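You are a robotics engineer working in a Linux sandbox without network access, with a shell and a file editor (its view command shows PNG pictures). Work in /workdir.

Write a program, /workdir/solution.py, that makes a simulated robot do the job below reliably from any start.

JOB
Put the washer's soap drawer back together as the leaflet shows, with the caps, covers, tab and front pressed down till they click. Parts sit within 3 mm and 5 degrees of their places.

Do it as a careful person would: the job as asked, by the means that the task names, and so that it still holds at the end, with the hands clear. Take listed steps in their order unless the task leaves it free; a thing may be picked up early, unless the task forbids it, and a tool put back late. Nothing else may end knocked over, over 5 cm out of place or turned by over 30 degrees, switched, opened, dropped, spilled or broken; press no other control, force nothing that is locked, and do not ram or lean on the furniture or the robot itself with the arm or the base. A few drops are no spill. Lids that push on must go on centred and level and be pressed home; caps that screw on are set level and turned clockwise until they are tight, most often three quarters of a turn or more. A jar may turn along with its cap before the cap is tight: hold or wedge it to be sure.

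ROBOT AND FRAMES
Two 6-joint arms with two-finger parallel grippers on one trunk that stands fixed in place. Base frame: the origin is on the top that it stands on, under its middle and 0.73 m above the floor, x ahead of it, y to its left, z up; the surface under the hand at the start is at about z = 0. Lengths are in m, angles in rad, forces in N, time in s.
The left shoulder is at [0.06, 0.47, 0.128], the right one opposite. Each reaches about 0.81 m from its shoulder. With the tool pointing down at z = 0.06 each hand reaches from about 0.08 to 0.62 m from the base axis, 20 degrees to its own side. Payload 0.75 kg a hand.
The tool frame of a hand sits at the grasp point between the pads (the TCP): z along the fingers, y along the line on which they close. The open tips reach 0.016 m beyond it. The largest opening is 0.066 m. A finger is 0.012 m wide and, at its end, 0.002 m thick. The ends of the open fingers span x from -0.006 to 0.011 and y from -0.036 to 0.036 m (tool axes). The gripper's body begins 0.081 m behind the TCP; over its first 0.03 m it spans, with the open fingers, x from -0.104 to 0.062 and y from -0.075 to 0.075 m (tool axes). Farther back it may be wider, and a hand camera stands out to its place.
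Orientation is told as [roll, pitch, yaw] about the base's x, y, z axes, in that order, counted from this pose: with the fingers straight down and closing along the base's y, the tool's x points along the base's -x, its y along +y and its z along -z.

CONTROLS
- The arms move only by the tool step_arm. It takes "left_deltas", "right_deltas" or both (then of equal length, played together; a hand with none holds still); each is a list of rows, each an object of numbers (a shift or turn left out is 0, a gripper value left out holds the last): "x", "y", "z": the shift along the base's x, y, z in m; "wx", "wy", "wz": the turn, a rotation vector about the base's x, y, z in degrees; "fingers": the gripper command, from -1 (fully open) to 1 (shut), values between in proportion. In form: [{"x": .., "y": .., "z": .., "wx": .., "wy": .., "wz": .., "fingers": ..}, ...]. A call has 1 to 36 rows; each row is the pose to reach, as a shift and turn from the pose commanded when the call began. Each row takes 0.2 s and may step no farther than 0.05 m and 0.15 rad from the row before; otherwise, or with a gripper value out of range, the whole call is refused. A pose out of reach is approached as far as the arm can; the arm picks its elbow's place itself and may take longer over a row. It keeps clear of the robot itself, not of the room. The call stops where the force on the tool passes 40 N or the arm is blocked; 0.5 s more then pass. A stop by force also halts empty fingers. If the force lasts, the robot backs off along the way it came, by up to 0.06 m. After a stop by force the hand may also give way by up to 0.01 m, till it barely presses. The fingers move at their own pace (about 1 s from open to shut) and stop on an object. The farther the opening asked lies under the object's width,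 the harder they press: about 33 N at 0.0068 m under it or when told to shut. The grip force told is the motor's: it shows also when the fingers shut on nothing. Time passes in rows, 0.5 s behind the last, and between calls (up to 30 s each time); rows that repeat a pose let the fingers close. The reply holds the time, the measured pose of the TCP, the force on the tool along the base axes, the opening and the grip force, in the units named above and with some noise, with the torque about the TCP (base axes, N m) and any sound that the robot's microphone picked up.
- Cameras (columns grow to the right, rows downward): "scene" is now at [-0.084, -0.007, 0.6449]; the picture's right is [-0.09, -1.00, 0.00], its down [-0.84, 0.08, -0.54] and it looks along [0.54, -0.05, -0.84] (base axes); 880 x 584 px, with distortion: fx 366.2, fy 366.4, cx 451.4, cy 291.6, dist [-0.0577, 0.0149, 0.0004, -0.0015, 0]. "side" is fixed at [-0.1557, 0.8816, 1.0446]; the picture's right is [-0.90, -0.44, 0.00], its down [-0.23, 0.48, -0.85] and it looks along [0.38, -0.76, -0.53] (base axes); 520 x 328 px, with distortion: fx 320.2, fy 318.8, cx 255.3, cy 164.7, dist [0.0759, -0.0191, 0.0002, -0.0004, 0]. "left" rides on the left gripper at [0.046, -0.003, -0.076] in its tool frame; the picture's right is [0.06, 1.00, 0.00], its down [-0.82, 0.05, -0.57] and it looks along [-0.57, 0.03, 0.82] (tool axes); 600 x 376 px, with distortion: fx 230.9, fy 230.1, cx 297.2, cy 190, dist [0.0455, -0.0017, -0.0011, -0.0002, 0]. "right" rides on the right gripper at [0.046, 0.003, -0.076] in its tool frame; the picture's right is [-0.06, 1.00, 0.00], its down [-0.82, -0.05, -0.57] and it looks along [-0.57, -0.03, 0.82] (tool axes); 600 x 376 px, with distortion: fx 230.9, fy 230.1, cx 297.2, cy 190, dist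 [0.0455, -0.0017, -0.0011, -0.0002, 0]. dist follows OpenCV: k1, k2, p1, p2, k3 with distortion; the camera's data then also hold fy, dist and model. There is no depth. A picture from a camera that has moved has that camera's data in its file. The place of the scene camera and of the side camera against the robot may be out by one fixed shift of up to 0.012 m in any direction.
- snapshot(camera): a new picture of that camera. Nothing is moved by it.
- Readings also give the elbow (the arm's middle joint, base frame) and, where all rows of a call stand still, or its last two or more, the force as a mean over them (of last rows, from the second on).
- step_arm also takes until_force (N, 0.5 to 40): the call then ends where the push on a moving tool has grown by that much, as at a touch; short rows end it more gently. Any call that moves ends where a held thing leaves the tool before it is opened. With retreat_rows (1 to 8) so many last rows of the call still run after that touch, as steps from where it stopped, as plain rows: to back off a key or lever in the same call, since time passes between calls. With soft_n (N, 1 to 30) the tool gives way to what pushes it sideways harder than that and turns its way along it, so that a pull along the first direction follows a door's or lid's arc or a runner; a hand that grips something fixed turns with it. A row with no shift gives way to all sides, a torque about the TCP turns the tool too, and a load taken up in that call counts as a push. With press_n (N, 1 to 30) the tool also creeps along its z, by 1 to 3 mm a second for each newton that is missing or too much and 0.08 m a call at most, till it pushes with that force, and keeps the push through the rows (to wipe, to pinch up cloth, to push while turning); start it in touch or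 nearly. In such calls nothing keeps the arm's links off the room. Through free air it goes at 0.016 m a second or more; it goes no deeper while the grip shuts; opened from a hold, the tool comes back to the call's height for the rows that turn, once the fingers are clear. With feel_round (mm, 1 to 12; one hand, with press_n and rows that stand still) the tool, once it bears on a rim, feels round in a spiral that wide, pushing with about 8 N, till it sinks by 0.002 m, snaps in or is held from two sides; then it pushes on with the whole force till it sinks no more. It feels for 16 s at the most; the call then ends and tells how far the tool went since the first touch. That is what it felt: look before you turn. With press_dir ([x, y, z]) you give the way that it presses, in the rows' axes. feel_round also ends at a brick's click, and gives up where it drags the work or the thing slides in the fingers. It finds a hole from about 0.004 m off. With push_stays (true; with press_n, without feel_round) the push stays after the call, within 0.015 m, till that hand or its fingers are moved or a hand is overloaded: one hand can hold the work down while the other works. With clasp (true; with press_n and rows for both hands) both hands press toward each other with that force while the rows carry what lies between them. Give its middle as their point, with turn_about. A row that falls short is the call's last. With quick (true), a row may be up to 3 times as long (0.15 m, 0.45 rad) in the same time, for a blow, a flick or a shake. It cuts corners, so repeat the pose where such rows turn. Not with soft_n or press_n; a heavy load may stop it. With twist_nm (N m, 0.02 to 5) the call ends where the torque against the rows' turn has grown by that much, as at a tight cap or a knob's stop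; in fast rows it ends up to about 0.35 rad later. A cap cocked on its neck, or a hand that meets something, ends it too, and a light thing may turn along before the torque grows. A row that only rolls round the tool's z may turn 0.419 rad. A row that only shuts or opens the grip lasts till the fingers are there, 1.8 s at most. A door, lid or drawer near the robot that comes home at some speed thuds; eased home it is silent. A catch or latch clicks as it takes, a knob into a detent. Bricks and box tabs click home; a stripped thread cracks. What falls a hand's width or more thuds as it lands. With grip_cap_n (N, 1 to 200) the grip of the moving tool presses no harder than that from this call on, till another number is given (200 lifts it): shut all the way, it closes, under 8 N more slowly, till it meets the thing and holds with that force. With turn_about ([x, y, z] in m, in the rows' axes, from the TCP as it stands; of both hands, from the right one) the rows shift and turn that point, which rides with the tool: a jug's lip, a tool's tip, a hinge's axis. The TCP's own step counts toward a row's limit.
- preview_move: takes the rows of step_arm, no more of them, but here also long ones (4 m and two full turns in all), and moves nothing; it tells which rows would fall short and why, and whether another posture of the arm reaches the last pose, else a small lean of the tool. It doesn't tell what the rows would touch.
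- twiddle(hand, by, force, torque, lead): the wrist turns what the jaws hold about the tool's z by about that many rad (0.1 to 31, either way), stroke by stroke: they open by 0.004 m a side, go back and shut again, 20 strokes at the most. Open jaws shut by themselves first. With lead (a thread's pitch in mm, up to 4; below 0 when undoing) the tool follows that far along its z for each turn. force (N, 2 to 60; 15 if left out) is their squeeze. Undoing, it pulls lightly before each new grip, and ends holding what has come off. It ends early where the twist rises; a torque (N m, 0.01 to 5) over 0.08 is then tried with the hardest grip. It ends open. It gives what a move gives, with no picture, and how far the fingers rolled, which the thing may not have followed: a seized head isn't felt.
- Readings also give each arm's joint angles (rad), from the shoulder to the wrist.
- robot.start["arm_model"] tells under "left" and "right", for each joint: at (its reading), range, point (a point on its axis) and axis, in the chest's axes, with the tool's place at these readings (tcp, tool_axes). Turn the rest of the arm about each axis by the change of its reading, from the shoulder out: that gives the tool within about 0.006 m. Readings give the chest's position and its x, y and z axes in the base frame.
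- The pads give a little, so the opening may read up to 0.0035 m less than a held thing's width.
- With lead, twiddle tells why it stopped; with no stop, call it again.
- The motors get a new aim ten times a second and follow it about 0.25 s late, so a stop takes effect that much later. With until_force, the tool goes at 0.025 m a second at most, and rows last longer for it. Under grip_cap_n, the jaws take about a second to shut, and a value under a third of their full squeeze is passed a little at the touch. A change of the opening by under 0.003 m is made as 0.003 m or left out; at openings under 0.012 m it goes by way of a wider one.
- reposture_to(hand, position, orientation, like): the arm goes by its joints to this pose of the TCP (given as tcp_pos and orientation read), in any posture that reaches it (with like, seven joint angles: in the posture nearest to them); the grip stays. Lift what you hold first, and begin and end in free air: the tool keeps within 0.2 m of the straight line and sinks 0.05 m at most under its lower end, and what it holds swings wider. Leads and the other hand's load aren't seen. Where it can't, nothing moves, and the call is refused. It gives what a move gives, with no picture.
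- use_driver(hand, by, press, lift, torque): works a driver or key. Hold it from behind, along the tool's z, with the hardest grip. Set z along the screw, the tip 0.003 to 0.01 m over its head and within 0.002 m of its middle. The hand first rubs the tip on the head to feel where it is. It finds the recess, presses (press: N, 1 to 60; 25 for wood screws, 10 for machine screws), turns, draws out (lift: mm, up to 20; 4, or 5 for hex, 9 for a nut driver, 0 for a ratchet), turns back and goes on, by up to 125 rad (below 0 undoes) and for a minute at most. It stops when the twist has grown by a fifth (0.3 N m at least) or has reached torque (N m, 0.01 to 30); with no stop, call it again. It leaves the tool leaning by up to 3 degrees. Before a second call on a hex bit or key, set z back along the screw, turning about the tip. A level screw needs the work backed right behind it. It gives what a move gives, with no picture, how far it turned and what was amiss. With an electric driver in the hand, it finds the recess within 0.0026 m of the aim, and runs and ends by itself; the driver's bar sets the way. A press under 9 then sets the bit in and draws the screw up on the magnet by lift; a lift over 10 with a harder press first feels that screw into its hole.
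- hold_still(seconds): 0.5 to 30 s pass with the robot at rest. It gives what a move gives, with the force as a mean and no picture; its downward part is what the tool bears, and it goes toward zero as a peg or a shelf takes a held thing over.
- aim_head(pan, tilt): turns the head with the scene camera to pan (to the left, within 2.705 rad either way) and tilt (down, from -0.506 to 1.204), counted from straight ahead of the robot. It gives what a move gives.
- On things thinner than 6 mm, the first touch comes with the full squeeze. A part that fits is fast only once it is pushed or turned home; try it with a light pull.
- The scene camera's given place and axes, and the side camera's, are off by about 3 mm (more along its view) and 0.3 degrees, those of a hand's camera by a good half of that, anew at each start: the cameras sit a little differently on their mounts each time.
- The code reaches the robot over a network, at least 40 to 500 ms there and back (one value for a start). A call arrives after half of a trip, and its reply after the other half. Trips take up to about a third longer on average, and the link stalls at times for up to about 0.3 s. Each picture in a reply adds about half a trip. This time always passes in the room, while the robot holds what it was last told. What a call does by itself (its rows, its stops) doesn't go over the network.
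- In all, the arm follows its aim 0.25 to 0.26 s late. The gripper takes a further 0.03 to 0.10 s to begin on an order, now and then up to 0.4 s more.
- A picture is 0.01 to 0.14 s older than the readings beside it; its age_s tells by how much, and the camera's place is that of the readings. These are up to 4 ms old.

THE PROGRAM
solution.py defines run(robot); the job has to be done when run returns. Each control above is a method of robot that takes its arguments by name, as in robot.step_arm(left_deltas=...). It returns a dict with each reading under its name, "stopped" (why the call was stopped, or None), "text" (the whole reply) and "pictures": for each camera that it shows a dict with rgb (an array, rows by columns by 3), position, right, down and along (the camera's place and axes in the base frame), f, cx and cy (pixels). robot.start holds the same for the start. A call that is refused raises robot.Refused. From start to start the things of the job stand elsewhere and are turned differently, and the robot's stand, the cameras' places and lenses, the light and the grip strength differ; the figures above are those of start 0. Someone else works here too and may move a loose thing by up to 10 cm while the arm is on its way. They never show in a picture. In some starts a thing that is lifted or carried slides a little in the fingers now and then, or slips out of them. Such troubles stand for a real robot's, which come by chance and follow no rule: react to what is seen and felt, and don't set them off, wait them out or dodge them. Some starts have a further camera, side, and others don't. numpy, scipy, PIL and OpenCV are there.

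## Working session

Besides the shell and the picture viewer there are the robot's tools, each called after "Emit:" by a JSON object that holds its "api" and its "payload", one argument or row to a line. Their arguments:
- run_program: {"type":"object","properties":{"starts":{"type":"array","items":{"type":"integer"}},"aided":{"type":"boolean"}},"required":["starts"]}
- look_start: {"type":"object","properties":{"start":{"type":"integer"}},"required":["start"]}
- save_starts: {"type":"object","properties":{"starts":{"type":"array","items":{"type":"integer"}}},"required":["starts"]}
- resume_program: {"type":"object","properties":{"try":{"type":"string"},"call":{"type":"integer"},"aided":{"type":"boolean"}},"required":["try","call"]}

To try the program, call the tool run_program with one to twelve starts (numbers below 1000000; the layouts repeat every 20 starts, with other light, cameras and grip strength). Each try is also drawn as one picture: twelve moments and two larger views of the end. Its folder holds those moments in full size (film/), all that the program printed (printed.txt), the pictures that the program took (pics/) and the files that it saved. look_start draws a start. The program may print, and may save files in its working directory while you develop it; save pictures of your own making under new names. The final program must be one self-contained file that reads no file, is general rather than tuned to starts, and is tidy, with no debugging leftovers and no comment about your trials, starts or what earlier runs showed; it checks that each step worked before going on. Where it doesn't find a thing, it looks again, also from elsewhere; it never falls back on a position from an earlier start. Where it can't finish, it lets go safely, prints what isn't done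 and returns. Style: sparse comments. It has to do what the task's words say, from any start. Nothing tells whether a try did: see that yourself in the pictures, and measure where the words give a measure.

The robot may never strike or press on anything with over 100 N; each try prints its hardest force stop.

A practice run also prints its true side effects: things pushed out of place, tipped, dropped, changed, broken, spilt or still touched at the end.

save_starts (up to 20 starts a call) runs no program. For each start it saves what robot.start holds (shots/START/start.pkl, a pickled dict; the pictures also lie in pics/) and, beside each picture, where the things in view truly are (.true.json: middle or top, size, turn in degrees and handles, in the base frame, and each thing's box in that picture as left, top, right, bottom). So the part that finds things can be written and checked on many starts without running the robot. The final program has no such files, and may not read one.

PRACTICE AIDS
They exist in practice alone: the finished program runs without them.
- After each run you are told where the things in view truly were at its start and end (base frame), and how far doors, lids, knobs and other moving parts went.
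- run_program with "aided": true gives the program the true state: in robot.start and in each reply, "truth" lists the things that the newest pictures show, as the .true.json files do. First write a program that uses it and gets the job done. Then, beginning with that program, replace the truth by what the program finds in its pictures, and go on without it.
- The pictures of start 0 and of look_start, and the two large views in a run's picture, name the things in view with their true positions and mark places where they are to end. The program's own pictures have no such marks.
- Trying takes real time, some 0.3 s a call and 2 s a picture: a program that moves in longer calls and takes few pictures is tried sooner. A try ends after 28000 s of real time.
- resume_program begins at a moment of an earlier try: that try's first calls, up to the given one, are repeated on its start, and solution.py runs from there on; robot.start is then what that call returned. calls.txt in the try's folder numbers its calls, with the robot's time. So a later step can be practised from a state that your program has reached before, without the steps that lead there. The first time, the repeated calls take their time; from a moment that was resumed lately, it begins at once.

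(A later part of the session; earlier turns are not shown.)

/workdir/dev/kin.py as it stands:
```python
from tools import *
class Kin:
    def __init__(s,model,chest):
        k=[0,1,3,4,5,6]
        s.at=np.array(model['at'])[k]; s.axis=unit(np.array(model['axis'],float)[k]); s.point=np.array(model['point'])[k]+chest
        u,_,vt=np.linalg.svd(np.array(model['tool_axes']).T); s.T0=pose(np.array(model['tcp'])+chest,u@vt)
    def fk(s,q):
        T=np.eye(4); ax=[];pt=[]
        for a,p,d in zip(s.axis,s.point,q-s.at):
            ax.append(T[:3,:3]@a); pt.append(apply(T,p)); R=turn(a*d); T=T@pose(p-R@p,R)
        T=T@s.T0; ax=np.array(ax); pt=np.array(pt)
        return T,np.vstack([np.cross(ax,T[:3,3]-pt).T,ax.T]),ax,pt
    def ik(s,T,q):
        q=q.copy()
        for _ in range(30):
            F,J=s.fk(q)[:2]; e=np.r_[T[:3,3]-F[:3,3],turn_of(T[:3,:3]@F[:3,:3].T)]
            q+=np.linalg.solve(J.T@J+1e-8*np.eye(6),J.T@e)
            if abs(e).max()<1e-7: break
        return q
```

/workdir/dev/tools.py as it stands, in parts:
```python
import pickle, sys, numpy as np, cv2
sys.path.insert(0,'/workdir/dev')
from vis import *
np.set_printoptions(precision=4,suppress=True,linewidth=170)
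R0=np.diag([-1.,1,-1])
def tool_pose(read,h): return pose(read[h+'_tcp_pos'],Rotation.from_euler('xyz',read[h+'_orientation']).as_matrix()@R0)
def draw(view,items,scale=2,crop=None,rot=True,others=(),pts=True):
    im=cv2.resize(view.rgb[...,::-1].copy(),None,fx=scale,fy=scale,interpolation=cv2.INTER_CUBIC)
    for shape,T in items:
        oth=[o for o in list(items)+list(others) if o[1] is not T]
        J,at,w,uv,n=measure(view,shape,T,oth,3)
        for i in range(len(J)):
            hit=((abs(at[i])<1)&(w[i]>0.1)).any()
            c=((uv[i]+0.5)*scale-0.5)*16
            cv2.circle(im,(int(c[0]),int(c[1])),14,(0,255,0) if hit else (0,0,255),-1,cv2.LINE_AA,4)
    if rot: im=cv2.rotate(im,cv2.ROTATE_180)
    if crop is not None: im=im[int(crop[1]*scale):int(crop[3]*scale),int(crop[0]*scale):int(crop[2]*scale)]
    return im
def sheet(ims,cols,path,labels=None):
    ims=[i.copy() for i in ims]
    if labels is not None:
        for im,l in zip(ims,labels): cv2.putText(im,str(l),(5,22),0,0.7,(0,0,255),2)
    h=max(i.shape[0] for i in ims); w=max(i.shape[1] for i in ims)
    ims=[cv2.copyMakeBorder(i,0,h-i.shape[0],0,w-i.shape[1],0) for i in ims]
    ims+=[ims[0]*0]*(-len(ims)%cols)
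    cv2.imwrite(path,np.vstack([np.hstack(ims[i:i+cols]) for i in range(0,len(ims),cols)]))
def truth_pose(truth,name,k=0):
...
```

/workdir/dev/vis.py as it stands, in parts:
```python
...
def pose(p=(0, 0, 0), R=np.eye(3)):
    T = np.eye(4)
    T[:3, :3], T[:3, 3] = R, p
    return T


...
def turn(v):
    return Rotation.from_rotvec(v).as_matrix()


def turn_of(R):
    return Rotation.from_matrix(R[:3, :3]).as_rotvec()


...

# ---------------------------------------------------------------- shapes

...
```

View /workdir/v/a.png

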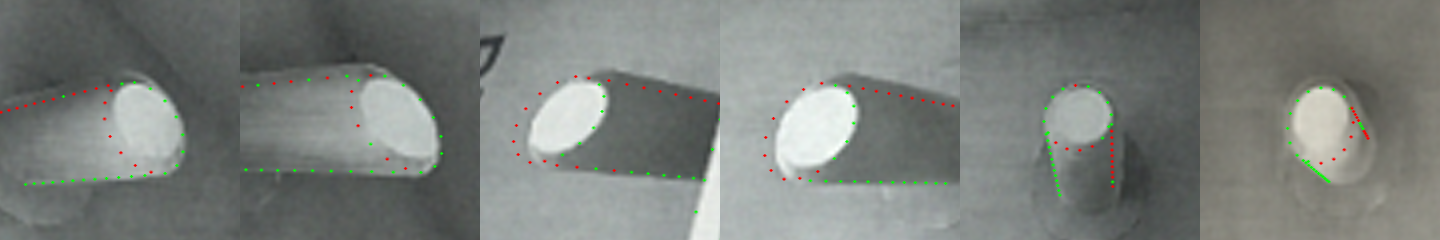

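```bash
cd /workdir/dev; cat > t4.py <<'EOF'
from kin import *
log,calls=pickle.load(open('/workdir/runs/004_start3/log.pkl','rb'))
st=pickle.load(open('/workdir/shots/3/start.pkl','rb'))
K=Kin(st['arm_model']['right'],np.array([0,0,0.128]))
k=[0,1,3,4,5,6]
np.set_printoptions(precision=1,suppress=True,linewidth=200,formatter={'float':lambda x:f'{x:6.1f}'})
q0=None
for h,p,R,r in calls[15:71]:
    q=np.array(r['right_joint angles'])[k]; tcp=tool_pose(r,'right')
    qr=K.ik(tcp,q); qc=K.ik(pose(p,R),q)
    if q0 is None: q0=qc
    J=K.fk(qr)[1]; tau=J.T@np.r_[r.get('right_mean force',r['right_contact_force']),r['right_ft_torque']]
    print(f"{r['t']:.1f}",(qc-q0)*1e3,(qr-q0)*1e3,(qc-qr)*1e3,(q-qr)[:3]*1e3,tau[:3])
EOF
python3 t4.py
```

```text
42.5 [   0.0    0.0    0.0    0.0    0.0    0.0] [   1.6   11.3   14.5   -2.3   -4.3  -10.9] [  -1.6  -11.3  -14.5    2.3    4.3   10.9] [   0.6    0.0    0.6] [   0.3   -0.2   -1.1]
44.2 [   2.3    6.1  -10.2   -0.1    4.3    1.7] [   1.5   10.1   15.3   -2.4   -3.8   -9.1] [   0.8   -4.0  -25.5    2.4    8.1   10.7] [   0.8    0.2   -0.3] [  -0.1    0.6    0.7]
45.9 [   4.6   12.3  -20.5   -0.1    8.7    3.4] [   1.1   10.2    4.9   -1.1    1.6   -8.4] [   3.5    2.1  -25.3    1.0    7.2   11.7] [   1.2    0.1   -0.8] [  -0.0    0.7    1.0]
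47.3 [   6.8   18.6  -30.9   -0.2   13.2    5.0] [   2.0   11.2   -8.6   -2.6    7.6   -4.8] [   4.8    7.3  -22.3    2.4    5.6    9.8] [   0.2   -0.9    0.6] [  -0.1    0.4    1.1]
49.0 [   9.1   24.8  -41.4   -0.2   17.7    6.6] [   4.4   16.3  -20.5   -1.5   13.2   -2.8] [   4.7    8.5  -20.9    1.3    4.5    9.4] [  -1.1   -1.0    0.5] [  -0.2    0.2    1.2]
50.4 [  11.3   31.2  -52.1   -0.2   22.3    8.2] [   7.3   21.0  -28.7   -1.5   16.9   -1.4] [   4.0   10.1  -23.4    1.3    5.4    9.6] [  -0.1   -0.7   -0.3] [  -0.2    0.4    1.3]
52.1 [   9.1   24.8  -41.4   -0.2   17.7    6.6] [   7.1   21.2  -28.9   -0.3   15.2   -2.9] [   1.9    3.7  -12.6    0.1    2.6    9.5] [   0.1    1.2   -0.1] [   0.0   -0.2   -0.0]
53.4 [   6.8   18.6  -30.9   -0.2   13.2    5.0] [   7.7   20.8  -21.5   -1.2    9.2   -1.0] [  -0.9   -2.2   -9.4    1.0    4.0    6.0] [  -0.5    1.5   -2.5] [  -0.0   -0.1   -0.6]
55.1 [   4.6   12.3  -20.5   -0.1    8.7    3.4] [   7.5   20.6   -8.7   -1.4    3.6   -1.4] [  -3.0   -8.3  -11.8    1.3    5.2    4.7] [  -0.3   -0.3   -1.3] [   0.2   -0.2   -0.9]
56.5 [   2.3    6.1  -10.2   -0.1    4.3    1.7] [   7.1   21.3   -3.4   -0.5    1.4   -3.2] [  -4.8  -15.2   -6.8    0.4    2.9    4.9] [   0.2   -1.0    0.4] [   0.1   -0.2   -1.1]
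58.2 [  -0.0   -0.0    0.0   -0.0   -0.0    0.0] [   5.5   15.9   10.4   -2.0   -5.0   -0.2] [  -5.5  -15.9  -10.4    2.0    5.0    0.2] [  -0.2   -0.6   -0.3] [   0.3   -0.1   -1.3]
59.6 [  -2.3   -6.1   10.1    0.1   -4.3   -1.7] [   3.2   13.9   13.7   -2.0   -6.5   -1.3] [  -5.5  -20.0   -3.7    2.0    2.2   -0.5] [   0.0   -0.6    1.3] [   0.5   -0.1   -1.2]
60.9 [  -4.6  -12.1   20.1    0.1   -8.5   -3.5] [   1.0    6.2   27.0   -1.5  -13.2   -2.8] [  -5.6  -18.3   -7.0    1.6    4.6   -0.6] [  -0.7    0.1    0.0] [   0.3    0.1   -1.2]
62.6 [  -2.3   -6.1   10.1    0.1   -4.3   -1.7] [   0.8    5.6   27.2   -1.6  -12.6   -1.0] [  -3.1  -11.7  -17.2    1.7    8.3   -0.7] [  -0.6    0.7   -0.2] [  -0.1    0.2   -0.2]
64.0 [  -0.0   -0.0    0.0   -0.0   -0.0    0.0] [   0.9    6.1   24.8   -1.5  -10.6   -1.3] [  -0.9   -6.1  -24.8    1.5   10.6    1.3] [  -0.6   -1.7    0.2] [   0.1    0.5    0.5]
65.7 [   0.0   -1.3   -4.6    0.2    5.9   -0.9] [   0.7    5.4   22.1   -1.4   -7.3   -1.9] [  -0.7   -6.7  -26.8    1.6   13.2    1.0] [  -0.4   -1.1    1.9] [   0.0    0.5    0.5]
67.5 [   0.0   -2.5   -9.3    0.5   11.7   -1.8] [   1.0    4.3   18.5   -1.8   -1.8   -2.2] [  -1.0   -6.9  -27.8    2.2   13.5    0.4] [  -0.7   -0.0   -0.5] [   0.1    0.7    0.7]
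68.8 [   0.0   -3.8  -14.1    0.7   17.6   -2.7] [   0.6    4.1   13.9    0.1    4.3   -1.9] [  -0.6   -7.9  -28.0    0.6   13.4   -0.8] [  -0.3    0.2   -0.9] [   0.0    0.6    0.6]
70.5 [   0.0   -4.9  -18.9    0.9   23.5   -3.6] [   1.1    2.4   14.1   -1.0    7.6   -1.3] [  -1.1   -7.3  -32.9    2.0   16.0   -2.3] [  -0.9    0.9   -3.0] [   0.0    0.7    0.5]
71.8 [   0.0   -6.0  -23.8    1.2   29.5   -4.6] [   0.6    4.1    3.7   -0.6   16.0   -3.1] [  -0.6  -10.2  -27.5    1.8   13.5   -1.4] [  -0.4   -0.8    0.3] [  -0.1    0.7    0.5]
73.6 [   0.0   -4.9  -18.9    0.9   23.5   -3.6] [   1.1    1.9    6.1   -2.0   10.4   -2.2] [  -1.1   -6.9  -24.9    2.9   13.1   -1.4] [  -0.8    1.4   -2.0] [   0.1    0.2   -0.2]
74.9 [   0.0   -3.8  -14.1    0.7   17.6   -2.7] [   0.8    1.6    5.4   -0.9    6.1   -2.9] [  -0.8   -5.4  -19.5    1.6   11.6    0.2] [  -0.5    1.7   -1.3] [   0.1   -0.0   -0.7]
76.7 [   0.0   -2.5   -9.3    0.5   11.7   -1.8] [   1.5    2.3    5.0   -1.9    1.8   -1.9] [  -1.5   -4.8  -14.3    2.4    9.9    0.1] [  -1.2   -1.0    1.1] [  -0.1   -0.1   -0.8]
78.0 [   0.0   -1.3   -4.6    0.2    5.9   -0.9] [   1.3    0.7    7.8   -1.4   -3.9   -2.0] [  -1.3   -2.0  -12.4    1.7    9.8    1.1] [  -1.1    0.6   -1.8] [   0.1   -0.3   -0.8]
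79.7 [  -0.0    0.0   -0.0    0.0    0.0   -0.0] [   1.0    0.9   15.3   -1.8  -11.5   -1.1] [  -1.0   -0.9  -15.3    1.8   11.5    1.1] [  -0.8    0.4   -0.2] [   0.1   -0.2   -0.7]
81.1 [  -0.0    1.3    4.6   -0.2   -5.8    0.9] [   0.9    0.7   19.6   -0.6  -17.7   -2.9] [  -0.9    0.6  -15.1    0.4   11.8    3.8] [   1.4    0.6   -1.6] [  -0.0   -0.3   -0.7]
82.4 [  -0.0    2.7    9.1   -0.5  -11.6    1.8] [   1.2    0.5   24.5   -0.9  -22.2   -1.9] [  -1.2    2.2  -15.4    0.4   10.5    3.7] [   1.1    0.8   -0.4] [   0.1   -0.3   -0.8]
84.1 [  -0.0    1.3    4.6   -0.2   -5.8    0.9] [   1.6    1.0   24.3   -2.0  -20.8   -1.1] [  -1.6    0.3  -19.7    1.8   14.9    2.1] [   0.7    0.3   -0.2] [   0.0   -0.1   -0.6]
85.5 [  -0.0    0.0   -0.0    0.0    0.0   -0.0] [   1.5    1.0   23.6   -1.7   -9.3   -1.5] [  -1.5   -1.0  -23.6    1.7    9.3    1.5] [   0.8    0.3    0.5] [  -0.2    0.3    0.3]
87.2 [  -3.4    4.2   -6.9    0.4    2.2   -3.8] [   1.2    0.2   24.0   -1.5  -11.2   -1.8] [  -4.6    3.9  -30.9    1.9   13.4   -2.0] [   1.0    1.1    0.1] [  -0.1    0.4    0.5]
88.9 [  -6.7    8.4  -13.9    0.9    4.5   -7.6] [   0.7    0.2   17.6   -2.3   -8.7   -1.1] [  -7.4    8.2  -31.5    3.1   13.2   -6.6] [  -0.5    1.1   -0.5] [  -0.0    0.4    1.0]
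90.3 [ -10.1   12.6  -21.0    1.3    6.8  -11.5] [  -3.7    0.4    8.4   -1.4   -6.2   -6.0] [  -6.3   12.2  -29.4    2.7   13.0   -5.5] [   0.0    0.9   -0.3] [  -0.0    0.4    1.1]
92.0 [ -13.4   16.9  -28.2    1.8    9.2  -15.2] [  -8.7    4.7    0.3   -0.8   -3.2  -11.6] [  -4.6   12.3  -28.5    2.5   12.3   -3.6] [   0.0   -0.3    0.7] [  -0.0    0.6    1.4]
93.3 [ -16.7   21.3  -35.4    2.2   11.6  -19.0] [ -11.2    8.4   -7.2   -0.4    0.3  -14.7] [  -5.5   12.9  -28.2    2.6   11.3   -4.3] [   0.4   -0.1   -0.8] [   0.2    0.3    1.2]
95.1 [ -13.4   16.9  -28.2    1.8    9.2  -15.2] [ -10.6    8.0   -6.7   -2.2   -0.9  -13.6] [  -2.8    8.9  -21.5    3.9   10.0   -1.7] [  -1.2    0.3   -1.2] [  -0.0    0.2    0.5]
96.4 [ -10.1   12.6  -21.0    1.3    6.8  -11.5] [ -10.7    7.9   -5.5   -2.2   -1.9  -13.5] [   0.6    4.7  -15.5    3.5    8.8    2.1] [  -1.0    0.4   -0.4] [   0.1   -0.3   -0.7]
98.1 [  -6.7    8.4  -13.9    0.9    4.5   -7.6] [  -9.9    9.0   -2.8   -1.2   -3.8  -13.4] [   3.1   -0.6  -11.1    2.1    8.3    5.8] [  -0.9   -0.7   -0.2] [  -0.2   -0.3   -0.7]
99.5 [  -3.4    4.2   -6.9    0.4    2.2   -3.8] [  -6.0    8.8    4.7   -1.5   -5.5   -8.5] [   2.7   -4.6  -11.6    1.9    7.7    4.7] [  -0.7   -0.5    1.3] [  -0.1   -0.3   -0.9]
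101.2 [  -0.0    0.0   -0.0    0.0    0.0   -0.0] [  -4.0    7.4   12.5   -0.8   -9.6   -5.8] [   4.0   -7.4  -12.5    0.8    9.6    5.8] [   0.3    0.9    0.6] [   0.1   -0.2   -1.1]
102.6 [   3.4   -4.1    6.9   -0.4   -2.2    3.8] [  -0.3    7.9   17.6   -1.6  -10.5   -3.1] [   3.7  -12.0  -10.8    1.2    8.3    7.0] [   0.6   -1.6    0.4] [  -0.1   -0.0   -1.1]
103.9 [   6.8   -8.2   13.6   -0.9   -4.3    7.7] [   2.7    4.5   27.9   -2.2  -14.9   -1.0] [   4.1  -12.8  -14.3    1.4   10.6    8.7] [  -0.5   -0.2   -0.8] [   0.1   -0.1   -1.2]
105.6 [   3.4   -4.1    6.9   -0.4   -2.2    3.8] [   2.8    3.9   28.3   -2.2  -14.7   -0.9] [   0.6   -8.0  -21.4    1.8   12.5    4.8] [  -0.5   -0.6    0.8] [   0.2    0.3   -0.3]
107.0 [  -0.0   -0.0    0.0   -0.0   -0.0    0.0] [   2.8    3.7   27.9   -2.2  -14.1   -1.0] [  -2.8   -3.7  -27.9    2.2   14.1    1.0] [  -0.5   -0.4    1.2] [   0.1    0.4    0.2]
108.7 [  -0.7   -1.8    3.0    1.7   -3.8  -18.2] [   2.8    3.1   27.3    0.7  -13.9  -15.9] [  -3.5   -5.0  -24.2    1.0   10.0   -2.3] [  -0.5    0.2   -0.2] [  -0.0    0.2   -0.1]
110.4 [  -1.4   -3.6    6.0    3.5   -7.6  -36.4] [   2.4    2.2   27.9    0.9  -23.3  -29.1] [  -3.9   -5.9  -21.9    2.6   15.7   -7.3] [  -0.2    1.1   -0.9] [   0.3    0.1   -0.7]
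112.1 [  -2.2   -5.4    9.0    5.3  -11.3  -54.7] [   2.1    1.6   28.3    3.8  -22.1  -46.1] [  -4.3   -7.0  -19.4    1.5   10.7   -8.6] [   0.2   -0.3   -1.3] [   0.2    0.0   -0.4]
113.8 [  -1.4   -3.6    6.0    3.5   -7.6  -36.4] [   1.5    0.7   28.7    4.4  -15.4  -47.9] [  -3.0   -4.4  -22.6   -0.9    7.8   11.5] [   0.7    0.6   -1.6] [   0.1    0.5    0.2]
115.6 [  -0.7   -1.8    3.0    1.7   -3.8  -18.2] [   1.8    1.6   26.0    1.1  -15.4  -27.2] [  -2.5   -3.4  -23.0    0.6   11.6    9.0] [   0.5   -0.3    1.0] [   0.2    0.2   -0.4]
117.3 [  -0.0    0.0   -0.0    0.0    0.0   -0.0] [   2.4   -0.4   23.7    0.2   -5.2   -6.3] [  -2.4    0.4  -23.7   -0.2    5.2    6.3] [  -0.1    1.7   -1.6] [  -0.0    0.6    1.0]
119.0 [   0.7    1.9   -3.1   -1.7    3.9   18.1] [   1.9    0.2   21.3    0.1   -2.8    9.8] [  -1.2    1.7  -24.4   -1.7    6.7    8.4] [   0.4    1.1    0.7] [   0.1    0.4    0.4]
120.8 [  -0.0    0.0   -0.0    0.0    0.0   -0.0] [   1.5   -0.2   22.1   -1.9   -9.7    7.1] [  -1.5    0.2  -22.1    1.9    9.7   -7.1] [   0.8    1.5   -0.0] [  -0.0    0.1    0.1]
123.7 [  -0.0    0.0   -0.0    0.0    0.0   -0.0] [   1.5   -0.4   21.8   -1.5   -9.8    2.9] [  -1.5    0.4  -21.8    1.5    9.8   -2.9] [   0.8   -0.3    0.2] [  -0.0    0.1    0.0]
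126.6 [  -0.0    0.0   -0.0    0.0    0.0   -0.0] [   1.3   -0.3   21.3   -1.5   -9.4    2.7] [  -1.3    0.3  -21.3    1.5    9.4   -2.7] [   1.0   -0.4    0.8] [  -0.0   -0.1   -0.4]
129.7 [  -0.0    0.0   -0.0    0.0    0.0   -0.0] [   2.0   -0.5   20.8   -3.3   -9.7    3.8] [  -2.0    0.5  -20.8    3.3    9.7   -3.8] [   0.3   -0.2   -0.7] [  -0.1    0.2    0.2]
132.6 [  -0.0    0.0   -0.0    0.0    0.0   -0.0] [   1.3   -0.5   20.5   -1.6  -12.0    2.6] [  -1.3    0.5  -20.5    1.6   12.0   -2.6] [   1.0   -0.2   -0.5] [   0.1    0.0   -0.2]
136.2 [  -0.0    0.0   -0.0    0.0    0.0   -0.0] [   1.7   -1.5   21.9   -3.9  -12.7    3.7] [  -1.7    1.5  -21.9    3.9   12.7   -3.7] [   0.6    0.8    0.1] [  -0.0    0.0   -0.1]
```

```bash
cd /workdir
python3 - <<'EOF'
v=open('dev/vis.py').read().split('# ---------------------------------------------------------------- shapes')[0]
k=open('dev/kin.py').read().replace('from tools import *','')
open('dev/base1.py','w').write(v+k+'''
import pickle
R0=np.diag([-1.,1,-1]); JI=[0,1,3,4,5,6]
def tool_pose(read,h): return pose(read[h+'_tcp_pos'],Rotation.from_euler('xyz',read[h+'_orientation']).as_matrix()@R0)
def grip(yaw,tilt,roll=0): return Rotation.from_euler('xyz',np.radians([roll,-tilt,yaw])).as_matrix()@R0
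def rowof(T0,T):
    d=T[:3,3]-T0[:3,3]; w=np.degrees(turn_of(T[:3,:3]@T0[:3,:3].T))
    return dict(zip(('x','y','z','wx','wy','wz'),map(float,np.r_[d,w])))
class JDev:
    def __init__(s,robot):
        s.robot=robot; st=robot.start; s.H=('left','right')
        s.K={h:Kin(st['arm_model'][h],np.array([0,0,0.128])) for h in s.H}
        s.cmd={h:tool_pose(st,h) for h in s.H}; s.q={h:np.array(st[h+'_joint angles'])[JI] for h in s.H}; s.log=[]
    def play(s,paths,tag='',**kw):
        r=s.robot.step_arm(**{h+'_deltas':[rowof(s.cmd[h],T) for T in p] for h,p in paths.items()},**kw)
        for h,p in paths.items(): s.cmd[h]=p[-1]
        s.note(r,tag); return r
    def note(s,r,tag):
        s.T={h:tool_pose(r,h) for h in s.H}
        for h in s.H: s.q[h]=s.K[h].ik(s.T[h],np.array(r[h+'_joint angles'])[JI])
        s.log.append((tag,r['t'],{h:(s.K[h].ik(s.cmd[h],s.q[h]),s.q[h].copy(),s.cmd[h],s.T[h],r[h+'_contact_force'],r[h+'_ft_torque']) for h in s.H}))
    def line(s,h,T,n):
        A=s.cmd[h]; w=turn_of(T[:3,:3]@A[:3,:3].T)
        return [pose(A[:3,3]+(T[:3,3]-A[:3,3])*i/n,turn(w*i/n)@A[:3,:3]) for i in range(1,n+1)]
    def save(s): pickle.dump(s.log,open('log.pkl','wb'))
''')
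EOF
cat > dev/e3.py <<'EOF'
def run(robot):
    D=JDev(robot); H=D.H
    home={'left':pose([0.36,0.16,0.14],grip(0,10)),'right':pose([0.39,-0.12,0.14],grip(0,10))}
    D.play({h:D.line(h,home[h],10) for h in H})
    q0={h:D.K[h].ik(home[h],D.q[h]) for h in H}
    sg=np.array([1,1,-1,1,1,1.])
    def J(vals,tag): D.play({h:[D.K[h].fk(q0[h]+sg*v/1000)[0] for v in vals] for h in H},tag)
    J([-15,-30],'pre'); 
    for v in list(range(-27,31,3))+list(range(27,-31,-3)): J([v],'s3')
    for v in list(range(-20,31,10))+list(range(20,-31,-10))+list(range(-20,31,10)): J([v],'s10')
    for t in (1,1,2,4,8): D.note(robot.hold_still(seconds=t),'wait')
    for e in (0,0,0,1,2,3,4,5):
        J([0,-40],'back'); J([-30+e,-20+e,-10+e,e],'app')
    for e in (0,0,2,4):
        J([0,-40],'back'); J([e],'fast')
    for e,s in ((0,1),(0,-1),(2,1),(4,1),(6,-1)):
        J([e+s*a*(-1)**i for i,a in enumerate([45,40,36,32,28,25,22,19,16,13,10,0])],'deg1')
    for e,s in ((0,1),(0,-1),(2,1),(4,1)):
        J([e+s*a*(-1)**i for i,a in enumerate([30,25,21,18,15,12,9,6,0]) for _ in (0,1)],'deg2')
    D.save()
EOF
cat dev/base1.py dev/e3.py > solution.py
```

```text
(no output)
```

Emit:
{"api": "run_program", "payload": {
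  "starts": [3,7,12]
}}

```text
start 3: the program crashed; ended at 110 s after 90 calls; force stops 0; side effects: none; picture: runs/005_start3/film.png
truly, at the start (base frame, m): soap drawer tub middle [0.375, -0.065, 0.029], turned -90.0 degrees; flow gate middle [0.394, -0.38, 0.044], turned -91.0 degrees; flow gate middle [0.347, -0.379, 0.044], turned -91.0 degrees; liquid soap cup middle [0.327, -0.264, 0.045], turned -91.0 degrees; long siphon cap middle [0.287, 0.238, 0.029], turned -88.0 degrees; bleach cover middle [0.4, 0.231, 0.021], turned -88.0 degrees; long siphon cap middle [0.289, 0.178, 0.029], turned -88.0 degrees; softener cover middle [0.404, 0.135, 0.021], turned -88.0 degrees; short siphon cap middle [0.292, 0.118, 0.026], turned -88.0 degrees; release tab middle [0.289, -0.379, 0.024], turned -91.0 degrees; drawer front panel middle [0.456, -0.325, 0.049], turned -91.0 degrees; small drying mat middle [0.367, 0.181, 0.004], turned -88.0 degrees; ribbed drying mat middle [0.371, -0.325, 0.012], turned -91.0 degrees; soap drawer leaflet middle [0.629, -0.081, 0.133], turned -93.0 degrees
truly, at the end (base frame, m): soap drawer tub middle [0.375, -0.065, 0.029], turned -90.0 degrees; flow gate middle [0.394, -0.38, 0.044], turned -91.0 degrees; flow gate middle [0.347, -0.379, 0.044], turned -91.0 degrees; liquid soap cup middle [0.327, -0.264, 0.045], turned -91.0 degrees; long siphon cap middle [0.287, 0.238, 0.029], turned -88.0 degrees; bleach cover middle [0.4, 0.231, 0.021], turned -88.0 degrees; long siphon cap middle [0.289, 0.178, 0.029], turned -88.0 degrees; softener cover middle [0.404, 0.135, 0.021], turned -88.0 degrees; short siphon cap middle [0.292, 0.118, 0.026], turned -88.0 degrees; release tab middle [0.289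, -0.379, 0.024], turned -91.0 degrees; drawer front panel middle [0.456, -0.325, 0.049], turned -91.0 degrees; small drying mat middle [0.367, 0.181, 0.004], turned -88.0 degrees; soap drawer leaflet middle [0.629, -0.081, 0.133], turned -93.0 degrees; ribbed drying mat middle [0.371, -0.325, 0.012], turned -91.0 degrees
Traceback (most recent call last):
  File "solution.py", line 113, in run
    J([e+s*a*(-1)**i for i,a in enumerate([45,40,36,32,28,25,22,19,16,13,10,0])],'deg1')
    ~^^^^^^^^^^^^^^^^^^^^^^^^^^^^^^^^^^^^^^^^^^^^^^^^^^^^^^^^^^^^^^^^^^^^^^^^^^^^^^^^^^^
  File "solution.py", line 103, in J
    def J(vals,tag): D.play({h:[D.K[h].fk(q0[h]+sg*v/1000)[0] for v in vals] for h in H},tag)
                     ~~~~~~^^^^^^^^^^^^^^^^^^^^^^^^^^^^^^^^^^^^^^^^^^^^^^^^^^^^^^^^^^^^^^^^^^
  File "solution.py", line 86, in play
    r=s.robot.step_arm(**{h+'_deltas':[rowof(s.cmd[h],T) for T in p] for h,p in paths.items()},**kw)
Refused: row 2 steps farther than a row can; nothing moved

start 7: the program crashed; ended at 110 s after 90 calls; force stops 0; side effects: none; picture: runs/005_start7/film.png
truly, at the start (base frame, m): soap drawer tub middle [0.375, -0.065, 0.029], turned -90.0 degrees; flow gate middle [0.393, -0.38, 0.044], turned -90.0 degrees; flow gate middle [0.346, -0.38, 0.044], turned -90.0 degrees; liquid soap cup middle [0.325, -0.265, 0.045], turned -90.0 degrees; long siphon cap middle [0.292, 0.245, 0.029], turned -90.0 degrees; bleach cover middle [0.405, 0.233, 0.021], turned -90.0 degrees; long siphon cap middle [0.292, 0.185, 0.029], turned -90.0 degrees; softener cover middle [0.405, 0.137, 0.021], turned -90.0 degrees; short siphon cap middle [0.292, 0.125, 0.026], turned -90.0 degrees; release tab middle [0.288, -0.38,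 0.024], turned -90.0 degrees; drawer front panel middle [0.454, -0.325, 0.049], turned -90.0 degrees; small drying mat middle [0.37, 0.185, 0.004], turned -90.0 degrees; ribbed drying mat middle [0.37, -0.325, 0.012], turned -90.0 degrees; soap drawer leaflet middle [0.618, -0.081, 0.133], turned -91.0 degrees
truly, at the end (base frame, m): soap drawer tub middle [0.375, -0.065, 0.029], turned -90.0 degrees; flow gate middle [0.393, -0.38, 0.044], turned -90.0 degrees; flow gate middle [0.346, -0.38, 0.044], turned -90.0 degrees; liquid soap cup middle [0.325, -0.265, 0.045], turned -90.0 degrees; long siphon cap middle [0.292, 0.245, 0.029], turned -90.0 degrees; bleach cover middle [0.405, 0.233, 0.021], turned -90.0 degrees; long siphon cap middle [0.292, 0.185, 0.029], turned -90.0 degrees; softener cover middle [0.405, 0.137, 0.021], turned -90.0 degrees; short siphon cap middle [0.292, 0.125, 0.026], turned -90.0 degrees; release tab middle [0.288, -0.38, 0.024], turned -90.0 degrees; drawer front panel middle [0.454, -0.325, 0.049], turned -90.0 degrees; small drying mat middle [0.37, 0.185, 0.004], turned -90.0 degrees; soap drawer leaflet middle [0.618, -0.081, 0.133], turned -91.0 degrees; ribbed drying mat middle [0.37, -0.325, 0.012], turned -90.0 degrees
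Traceback (most recent call last):
  File "solution.py", line 113, in run
    J([e+s*a*(-1)**i for i,a in enumerate([45,40,36,32,28,25,22,19,16,13,10,0])],'deg1')
    ~^^^^^^^^^^^^^^^^^^^^^^^^^^^^^^^^^^^^^^^^^^^^^^^^^^^^^^^^^^^^^^^^^^^^^^^^^^^^^^^^^^^
  File "solution.py", line 103, in J
    def J(vals,tag): D.play({h:[D.K[h].fk(q0[h]+sg*v/1000)[0] for v in vals] for h in H},tag)
                     ~~~~~~^^^^^^^^^^^^^^^^^^^^^^^^^^^^^^^^^^^^^^^^^^^^^^^^^^^^^^^^^^^^^^^^^^
  File "solution.py", line 86, in play
    r=s.robot.step_arm(**{h+'_deltas':[rowof(s.cmd[h],T) for T in p] for h,p in paths.items()},**kw)
Refused: row 2 steps farther than a row can; nothing moved

start 12: the program crashed; ended at 110 s after 90 calls; force stops 0; side effects: none; picture: runs/005_start12/film.png
truly, at the start (base frame, m): soap drawer tub middle [0.375, -0.065, 0.029], turned -90.0 degrees; flow gate middle [0.393, -0.38, 0.044], turned -90.0 degrees; flow gate middle [0.346, -0.38, 0.044], turned -90.0 degrees; liquid soap cup middle [0.325, -0.265, 0.045], turned -90.0 degrees; long siphon cap middle [0.292, 0.245, 0.029], turned -90.0 degrees; bleach cover middle [0.405, 0.233, 0.021], turned -90.0 degrees; long siphon cap middle [0.292, 0.185, 0.029], turned -90.0 degrees; softener cover middle [0.405, 0.137, 0.021], turned -90.0 degrees; short siphon cap middle [0.292, 0.125, 0.026], turned -90.0 degrees; release tab middle [0.288, -0.38, 0.024], turned -90.0 degrees; drawer front panel middle [0.454, -0.325, 0.049], turned -90.0 degrees; ribbed drying mat middle [0.37, -0.325, 0.012], turned -90.0 degrees; small drying mat middle [0.37, 0.185, 0.004], turned -90.0 degrees; soap drawer leaflet middle [0.627, -0.035, 0.133], turned -86.0 degrees
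truly, at the end (base frame, m): soap drawer tub middle [0.375, -0.065, 0.029], turned -90.0 degrees; flow gate middle [0.393, -0.38, 0.044], turned -90.0 degrees; flow gate middle [0.346, -0.38, 0.044], turned -90.0 degrees; liquid soap cup middle [0.325, -0.265, 0.045], turned -90.0 degrees; long siphon cap middle [0.292, 0.245, 0.029], turned -90.0 degrees; bleach cover middle [0.405, 0.233, 0.021], turned -90.0 degrees; long siphon cap middle [0.292, 0.185, 0.029], turned -90.0 degrees; softener cover middle [0.405, 0.137, 0.021], turned -90.0 degrees; short siphon cap middle [0.292, 0.125, 0.026], turned -90.0 degrees; release tab middle [0.288, -0.38, 0.024], turned -90.0 degrees; drawer front panel middle [0.454, -0.325, 0.049], turned -90.0 degrees; small drying mat middle [0.37, 0.185, 0.004], turned -90.0 degrees; ribbed drying mat middle [0.37, -0.325, 0.012], turned -90.0 degrees; soap drawer leaflet middle [0.627, -0.035, 0.133], turned -86.0 degrees
Traceback (most recent call last):
  File "solution.py", line 113, in run
    J([e+s*a*(-1)**i for i,a in enumerate([45,40,36,32,28,25,22,19,16,13,10,0])],'deg1')
    ~^^^^^^^^^^^^^^^^^^^^^^^^^^^^^^^^^^^^^^^^^^^^^^^^^^^^^^^^^^^^^^^^^^^^^^^^^^^^^^^^^^^
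  File "solution.py", line 103, in J
    def J(vals,tag): D.play({h:[D.K[h].fk(q0[h]+sg*v/1000)[0] for v in vals] for h in H},tag)
                     ~~~~~~^^^^^^^^^^^^^^^^^^^^^^^^^^^^^^^^^^^^^^^^^^^^^^^^^^^^^^^^^^^^^^^^^^
  File "solution.py", line 86, in play
    r=s.robot.step_arm(**{h+'_deltas':[rowof(s.cmd[h],T) for T in p] for h,p in paths.items()},**kw)
Refused: row 2 steps farther than a row can; nothing moved
```

```bash
cd /workdir; ls -l --time-style=full-iso runs/005_*/printed.txt; sed -i "s/    D.save()//; s/\[45,40,36,32,28,25,22,19,16,13,10,0\]/[20,30,27,24,21,18,16,14,12,10,8,0]/" dev/e3.py; sed -i "s/s.log.append((tag,r\['t'\]/s.save(); s.log.append((tag,r['t']/" dev/base1.py; echo "    D.save()" >> dev/e3.py; cat dev/base1.py dev/e3.py > solution.py
```

```text
-rw-r--r-- 1 agent agent 1086 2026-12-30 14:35:22.836412503 +0000 runs/005_start12/printed.txt
-rw-r--r-- 1 agent agent 1086 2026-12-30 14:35:18.518905079 +0000 runs/005_start3/printed.txt
-rw-r--r-- 1 agent agent 1086 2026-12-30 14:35:20.482905173 +0000 runs/005_start7/printed.txt
```

Emit:
{"api": "run_program", "payload": {
  "starts": [3,7],
  "aided": true
}}

```text
start 3: the program ran to its end; ended at 143 s after 98 calls; force stops 0; side effects: none; picture: runs/006_start3/film.png
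truly, at the start (base frame, m): soap drawer tub middle [0.375, -0.065, 0.029], turned -90.0 degrees; flow gate middle [0.394, -0.38, 0.044], turned -91.0 degrees; flow gate middle [0.347, -0.379, 0.044], turned -91.0 degrees; liquid soap cup middle [0.327, -0.264, 0.045], turned -91.0 degrees; long siphon cap middle [0.287, 0.238, 0.029], turned -88.0 degrees; bleach cover middle [0.4, 0.231, 0.021], turned -88.0 degrees; long siphon cap middle [0.289, 0.178, 0.029], turned -88.0 degrees; softener cover middle [0.404, 0.135, 0.021], turned -88.0 degrees; short siphon cap middle [0.292, 0.118, 0.026], turned -88.0 degrees; release tab middle [0.289, -0.379, 0.024], turned -91.0 degrees; drawer front panel middle [0.456, -0.325, 0.049], turned -91.0 degrees; small drying mat middle [0.367, 0.181, 0.004], turned -88.0 degrees; ribbed drying mat middle [0.371, -0.325, 0.012], turned -91.0 degrees; soap drawer leaflet middle [0.629, -0.081, 0.133], turned -93.0 degrees
truly, at the end (base frame, m): soap drawer tub middle [0.375, -0.065, 0.029], turned -90.0 degrees; flow gate middle [0.394, -0.38, 0.044], turned -91.0 degrees; flow gate middle [0.347, -0.379, 0.044], turned -91.0 degrees; liquid soap cup middle [0.327, -0.264, 0.045], turned -91.0 degrees; long siphon cap middle [0.287, 0.238, 0.029], turned -88.0 degrees; bleach cover middle [0.4, 0.231, 0.021], turned -88.0 degrees; long siphon cap middle [0.289, 0.178, 0.029], turned -88.0 degrees; softener cover middle [0.404, 0.135, 0.021], turned -88.0 degrees; short siphon cap middle [0.292, 0.118, 0.026], turned -88.0 degrees; release tab middle [0.289, -0.379, 0.024], turned -91.0 degrees; drawer front panel middle [0.456, -0.325, 0.049], turned -91.0 degrees; small drying mat middle [0.367, 0.181, 0.004],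 turned -88.0 degrees; soap drawer leaflet middle [0.629, -0.081, 0.133], turned -93.0 degrees; ribbed drying mat middle [0.371, -0.325, 0.012], turned -91.0 degrees

start 7: the program ran to its end; ended at 143 s after 98 calls; force stops 0; side effects: none; picture: runs/006_start7/film.png
truly, at the start (base frame, m): soap drawer tub middle [0.375, -0.065, 0.029], turned -90.0 degrees; flow gate middle [0.393, -0.38, 0.044], turned -90.0 degrees; flow gate middle [0.346, -0.38, 0.044], turned -90.0 degrees; liquid soap cup middle [0.325, -0.265, 0.045], turned -90.0 degrees; long siphon cap middle [0.292, 0.245, 0.029], turned -90.0 degrees; bleach cover middle [0.405, 0.233, 0.021], turned -90.0 degrees; long siphon cap middle [0.292, 0.185, 0.029], turned -90.0 degrees; softener cover middle [0.405, 0.137, 0.021], turned -90.0 degrees; short siphon cap middle [0.292, 0.125, 0.026], turned -90.0 degrees; release tab middle [0.288, -0.38, 0.024], turned -90.0 degrees; drawer front panel middle [0.454, -0.325, 0.049], turned -90.0 degrees; small drying mat middle [0.37, 0.185, 0.004], turned -90.0 degrees; ribbed drying mat middle [0.37, -0.325, 0.012], turned -90.0 degrees; soap drawer leaflet middle [0.618, -0.081, 0.133], turned -91.0 degrees
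truly, at the end (base frame, m): soap drawer tub middle [0.375, -0.065, 0.029], turned -90.0 degrees; flow gate middle [0.393, -0.38, 0.044], turned -90.0 degrees; flow gate middle [0.346, -0.38, 0.044], turned -90.0 degrees; liquid soap cup middle [0.325, -0.265, 0.045], turned -90.0 degrees; long siphon cap middle [0.292, 0.245, 0.029], turned -90.0 degrees; bleach cover middle [0.405, 0.233, 0.021], turned -90.0 degrees; long siphon cap middle [0.292, 0.185, 0.029], turned -90.0 degrees; softener cover middle [0.405, 0.137, 0.021], turned -90.0 degrees; short siphon cap middle [0.292, 0.125, 0.026], turned -90.0 degrees; release tab middle [0.288, -0.38, 0.024], turned -90.0 degrees; drawer front panel middle [0.454, -0.325, 0.049], turned -90.0 degrees; small drying mat middle [0.37, 0.185, 0.004], turned -90.0 degrees; soap drawer leaflet middle [0.618, -0.081, 0.133], turned -91.0 degrees; ribbed drying mat middle [0.37, -0.325, 0.012], turned -90.0 degrees
```

```bash
cd /workdir/dev; cat > t5.py <<'EOF'
from tools import *
ims=[]
for s in(3,7):
    L=pickle.load(open(f'/workdir/runs/006_start{s}/log.pkl','rb'))
    for h in('left','right'):
        qc=np.array([l[2][h][0] for l in L]); qr=np.array([l[2][h][1] for l in L]); tag=[l[0] for l in L]
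        q0=qc[0]
        for j in range(6):
            im=np.full((280,280,3),255,np.uint8)
            f=lambda c,r:(int(140+(c-q0[j])*4000),int(140-(c-r)*3500))
            for y in range(-40,41,10): cv2.line(im,(0,int(140-y*3.5)),(280,int(140-y*3.5)),(220,220,220) if y else (100,100,100))
            for i in range(2,len(L)):
                col={'s3':(0,0,255),'s10':(255,0,0),'wait':(0,160,0)}.get(tag[i])
                if col: cv2.line(im,f(qc[i-1,j],qr[i-1,j]),f(qc[i,j],qr[i,j]),col,1,cv2.LINE_AA); cv2.circle(im,f(qc[i,j],qr[i,j]),2,col,-1)
            cv2.putText(im,f'{s}{h}{j}',(5,15),0,.5,0); ims.append(im)
        for t in('app','fast','deg1','deg2'):
            I=[i for i in range(len(L)) if tag[i]==t]; e=(qc-qr)[I]*1e3; p=np.array([L[i][2][h][3][:3,3]-L[i][2][h][2][:3,3] for i in I])*1e3
            print(s,h,t,'mean',e.mean(0).round(1),'sd',e.std(0).round(1),'cart sd',p.std(0).round(2))
        I=[i for i in range(len(L)) if tag[i]=='wait']; print('  wait',((qc-qr)[[I[0]-1]+I][:,:3]*1e3).round(1).T.tolist())
sheet(ims,6,'/workdir/v/a.png')
EOF
python3 t5.py
```

```text
3 left app mean [  4.7  20.4 -23.6   1.4   4.3   9. ] sd [0.8 3.  4.1 2.1 3.7 3.3] cart sd [0.4  0.63 0.4 ]
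3 left fast mean [  4.3  23.8 -28.8  -2.9   7.4  13.7] sd [2.1 0.8 2.  1.6 1.3 4.4] cart sd [0.78 0.46 0.37]
3 left deg1 mean [  0.3   9.3 -12.8  -3.9   1.4   4. ] sd [2.  2.7 1.7 1.7 1.4 2.8] cart sd [0.58 0.89 0.75]
3 left deg2 mean [  2.8  10.5 -16.7  -0.6   4.4   5.9] sd [2.8 1.6 1.8 3.5 4.  5.9] cart sd [1.69 0.39 0.11]
  wait [[5.7, 5.1, 3.9, 4.1, 3.5, 3.0], [22.1, 21.2, 20.9, 20.9, 19.7, 18.4], [-28.8, -26.9, -26.2, -25.4, -22.7, -20.5]]
3 right app mean [  4.8  13.6 -24.9   0.9   9.2   8.6] sd [1.  2.1 2.9 2.8 2.8 3. ] cart sd [0.17 0.36 0.48]
3 right fast mean [  2.6  15.1 -29.6   0.6  13.5  10.3] sd [1.5 1.9 2.6 1.8 1.9 2.6] cart sd [0.7  0.32 0.53]
3 right deg1 mean [  0.7  -0.8 -16.4  -2.5   7.6   2.7] sd [1.2 2.4 2.3 2.4 1.7 1.6] cart sd [0.91 0.46 1.11]
3 right deg2 mean [  1.2   1.3 -18.4  -1.4   6.2   2.3] sd [0.4 1.4 1.3 2.8 2.5 1.6] cart sd [0.86 0.52 1.07]
  wait [[4.2, 3.0, 2.6, 1.2, 1.4, 1.2], [16.7, 13.4, 12.6, 12.6, 12.5, 11.0], [-29.3, -23.6, -22.1, -22.0, -21.4, -18.8]]
7 left app mean [  7.2  18.4 -17.8  -0.7   1.4   9.1] sd [1.5 1.  2.2 2.6 2.5 3.4] cart sd [0.33 0.26 0.39]
7 left fast mean [  6.4  21.6 -19.3   1.    2.   10.3] sd [1.7 2.5 1.5 2.4 1.3 1.8] cart sd [0.12 0.51 0.71]
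7 left deg1 mean [  0.2  10.2 -11.2  -4.6   1.7   3.1] sd [1.2 2.6 2.6 0.9 2.4 2.6] cart sd [0.36 0.98 1.01]
7 left deg2 mean [  0.4  12.9 -14.1  -1.6   1.5   4.8] sd [1.2 1.3 3.2 1.4 4.2 2.5] cart sd [0.65 0.53 0.69]
  wait [[5.1, 4.7, 4.0, 3.6, 3.3, 2.3], [15.3, 14.3, 14.1, 13.1, 12.4, 12.2], [-15.3, -13.2, -13.3, -11.1, -8.9, -8.9]]
7 right app mean [  5.1  11.5 -20.8   1.7   7.2   8.5] sd [1.4 1.3 2.9 1.8 3.3 2.9] cart sd [0.32 0.54 0.33]
7 right fast mean [  4.   14.3 -25.7   1.5  11.   10.8] sd [1.3 2.4 6.  1.9 4.7 1.8] cart sd [0.43 0.57 0.83]
7 right deg1 mean [  0.6  -0.4 -14.8  -2.    9.5   3.5] sd [1.2 2.5 3.1 2.8 3.1 1.7] cart sd [0.21 0.78 1.45]
7 right deg2 mean [  1.2  -4.6 -11.8  -1.4   8.4   6.3] sd [1.3 1.6 1.9 2.4 1.3 3. ] cart sd [0.35 0.92 0.27]
  wait [[4.9, 5.2, 5.0, 3.7, 3.9, 3.0], [17.4, 15.0, 14.9, 14.5, 13.9, 12.4], [-28.1, -25.6, -24.7, -23.6, -22.6, -20.6]]
```

View /workdir/v/a.png

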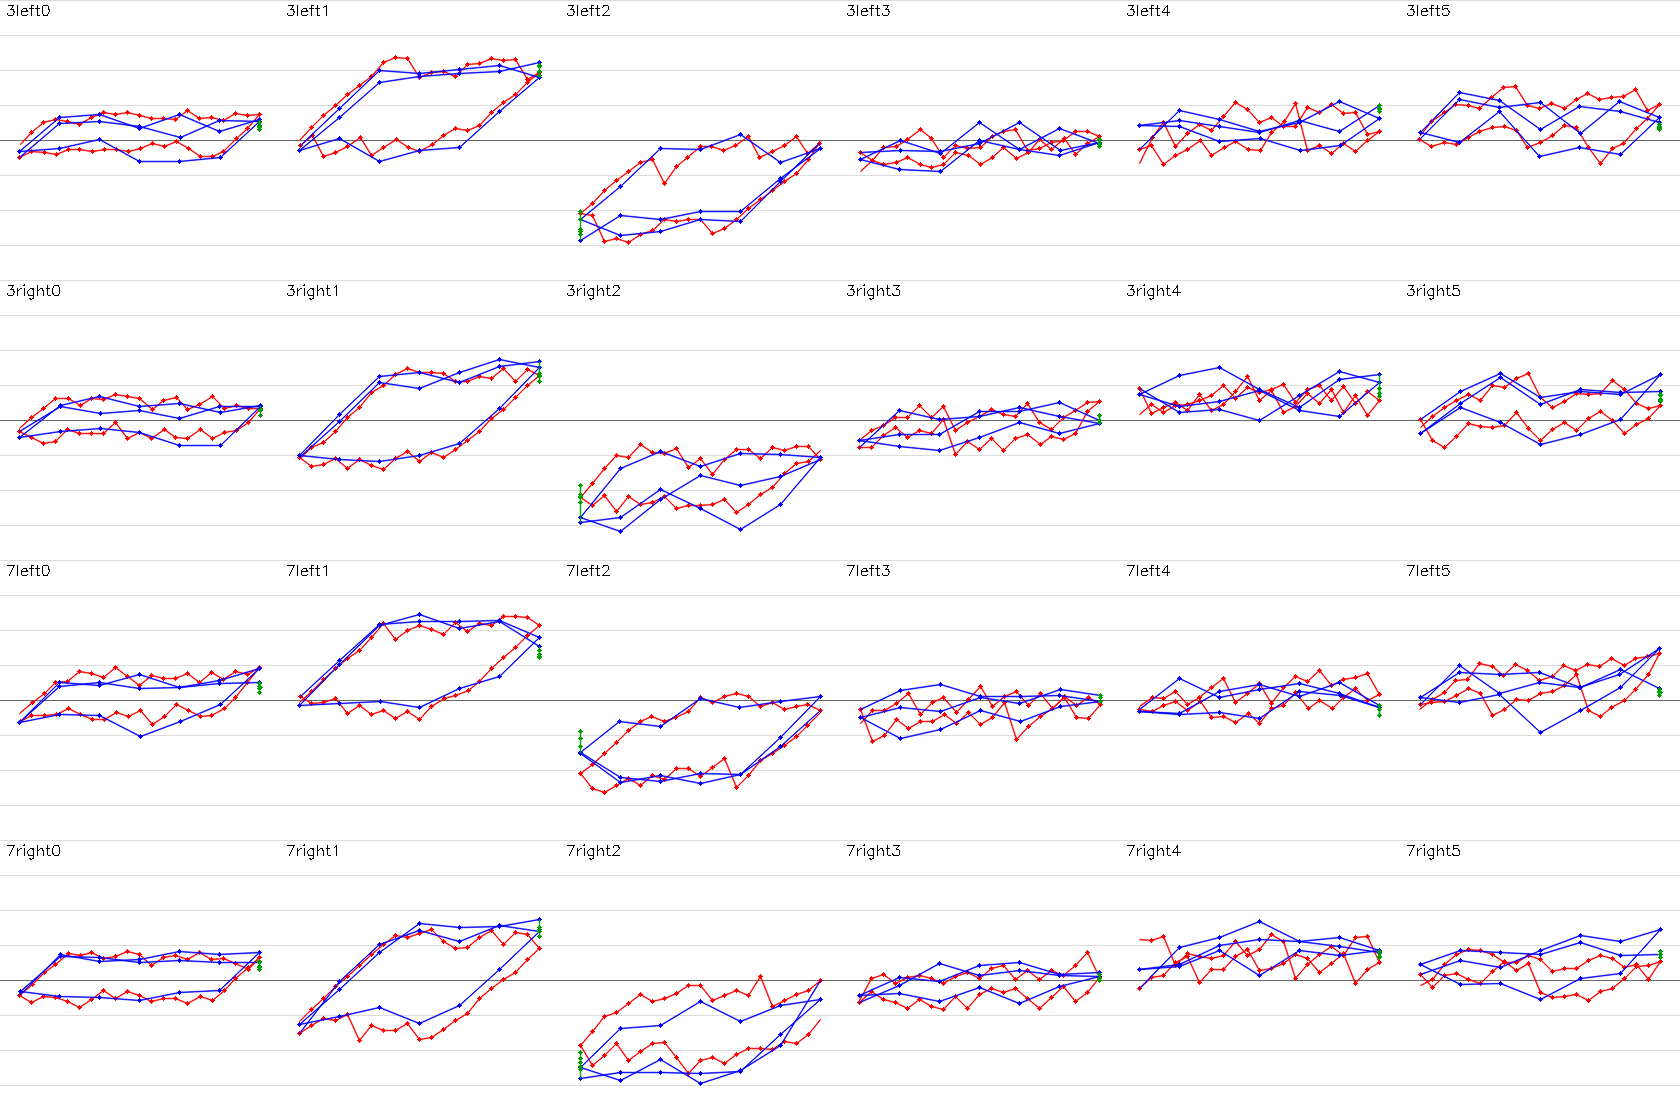

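```bash
cd /workdir/dev
python3 -c "
from tools import *
log,calls=pickle.load(open('/workdir/runs/004_start3/log.pkl','rb'))
I=[i for i,l in enumerate(log) if l['tag']=='rmat']; print(I)
I=[I[k] for k in (0,1,2,3,5,6,9,10,12,13,15,18)]
sheet([log[i]['pic']['rgb'][::-1,::-1,::-1] for i in I],3,'/workdir/v/a.png',I)
I=[i for i,l in enumerate(log) if l['tag']=='open']
print([log[i]['read']['right_gripper_width'] for i in I])
g=lambda im:(255*(im/255.)**0.6).astype(np.uint8)
sheet([g(log[i]['pic']['rgb'][::-1,::-1,::-1]) for i in I[:4]+I[4:]],3,'/workdir/v/b.png',I)
"
```

```text
[49, 50, 51, 52, 53, 54, 55, 56, 57, 58, 59, 60, 61, 62, 63, 64, 65, 66, 67, 68]
[0.0499, 0.033, 0.016, 0.0, 0.0654]
```

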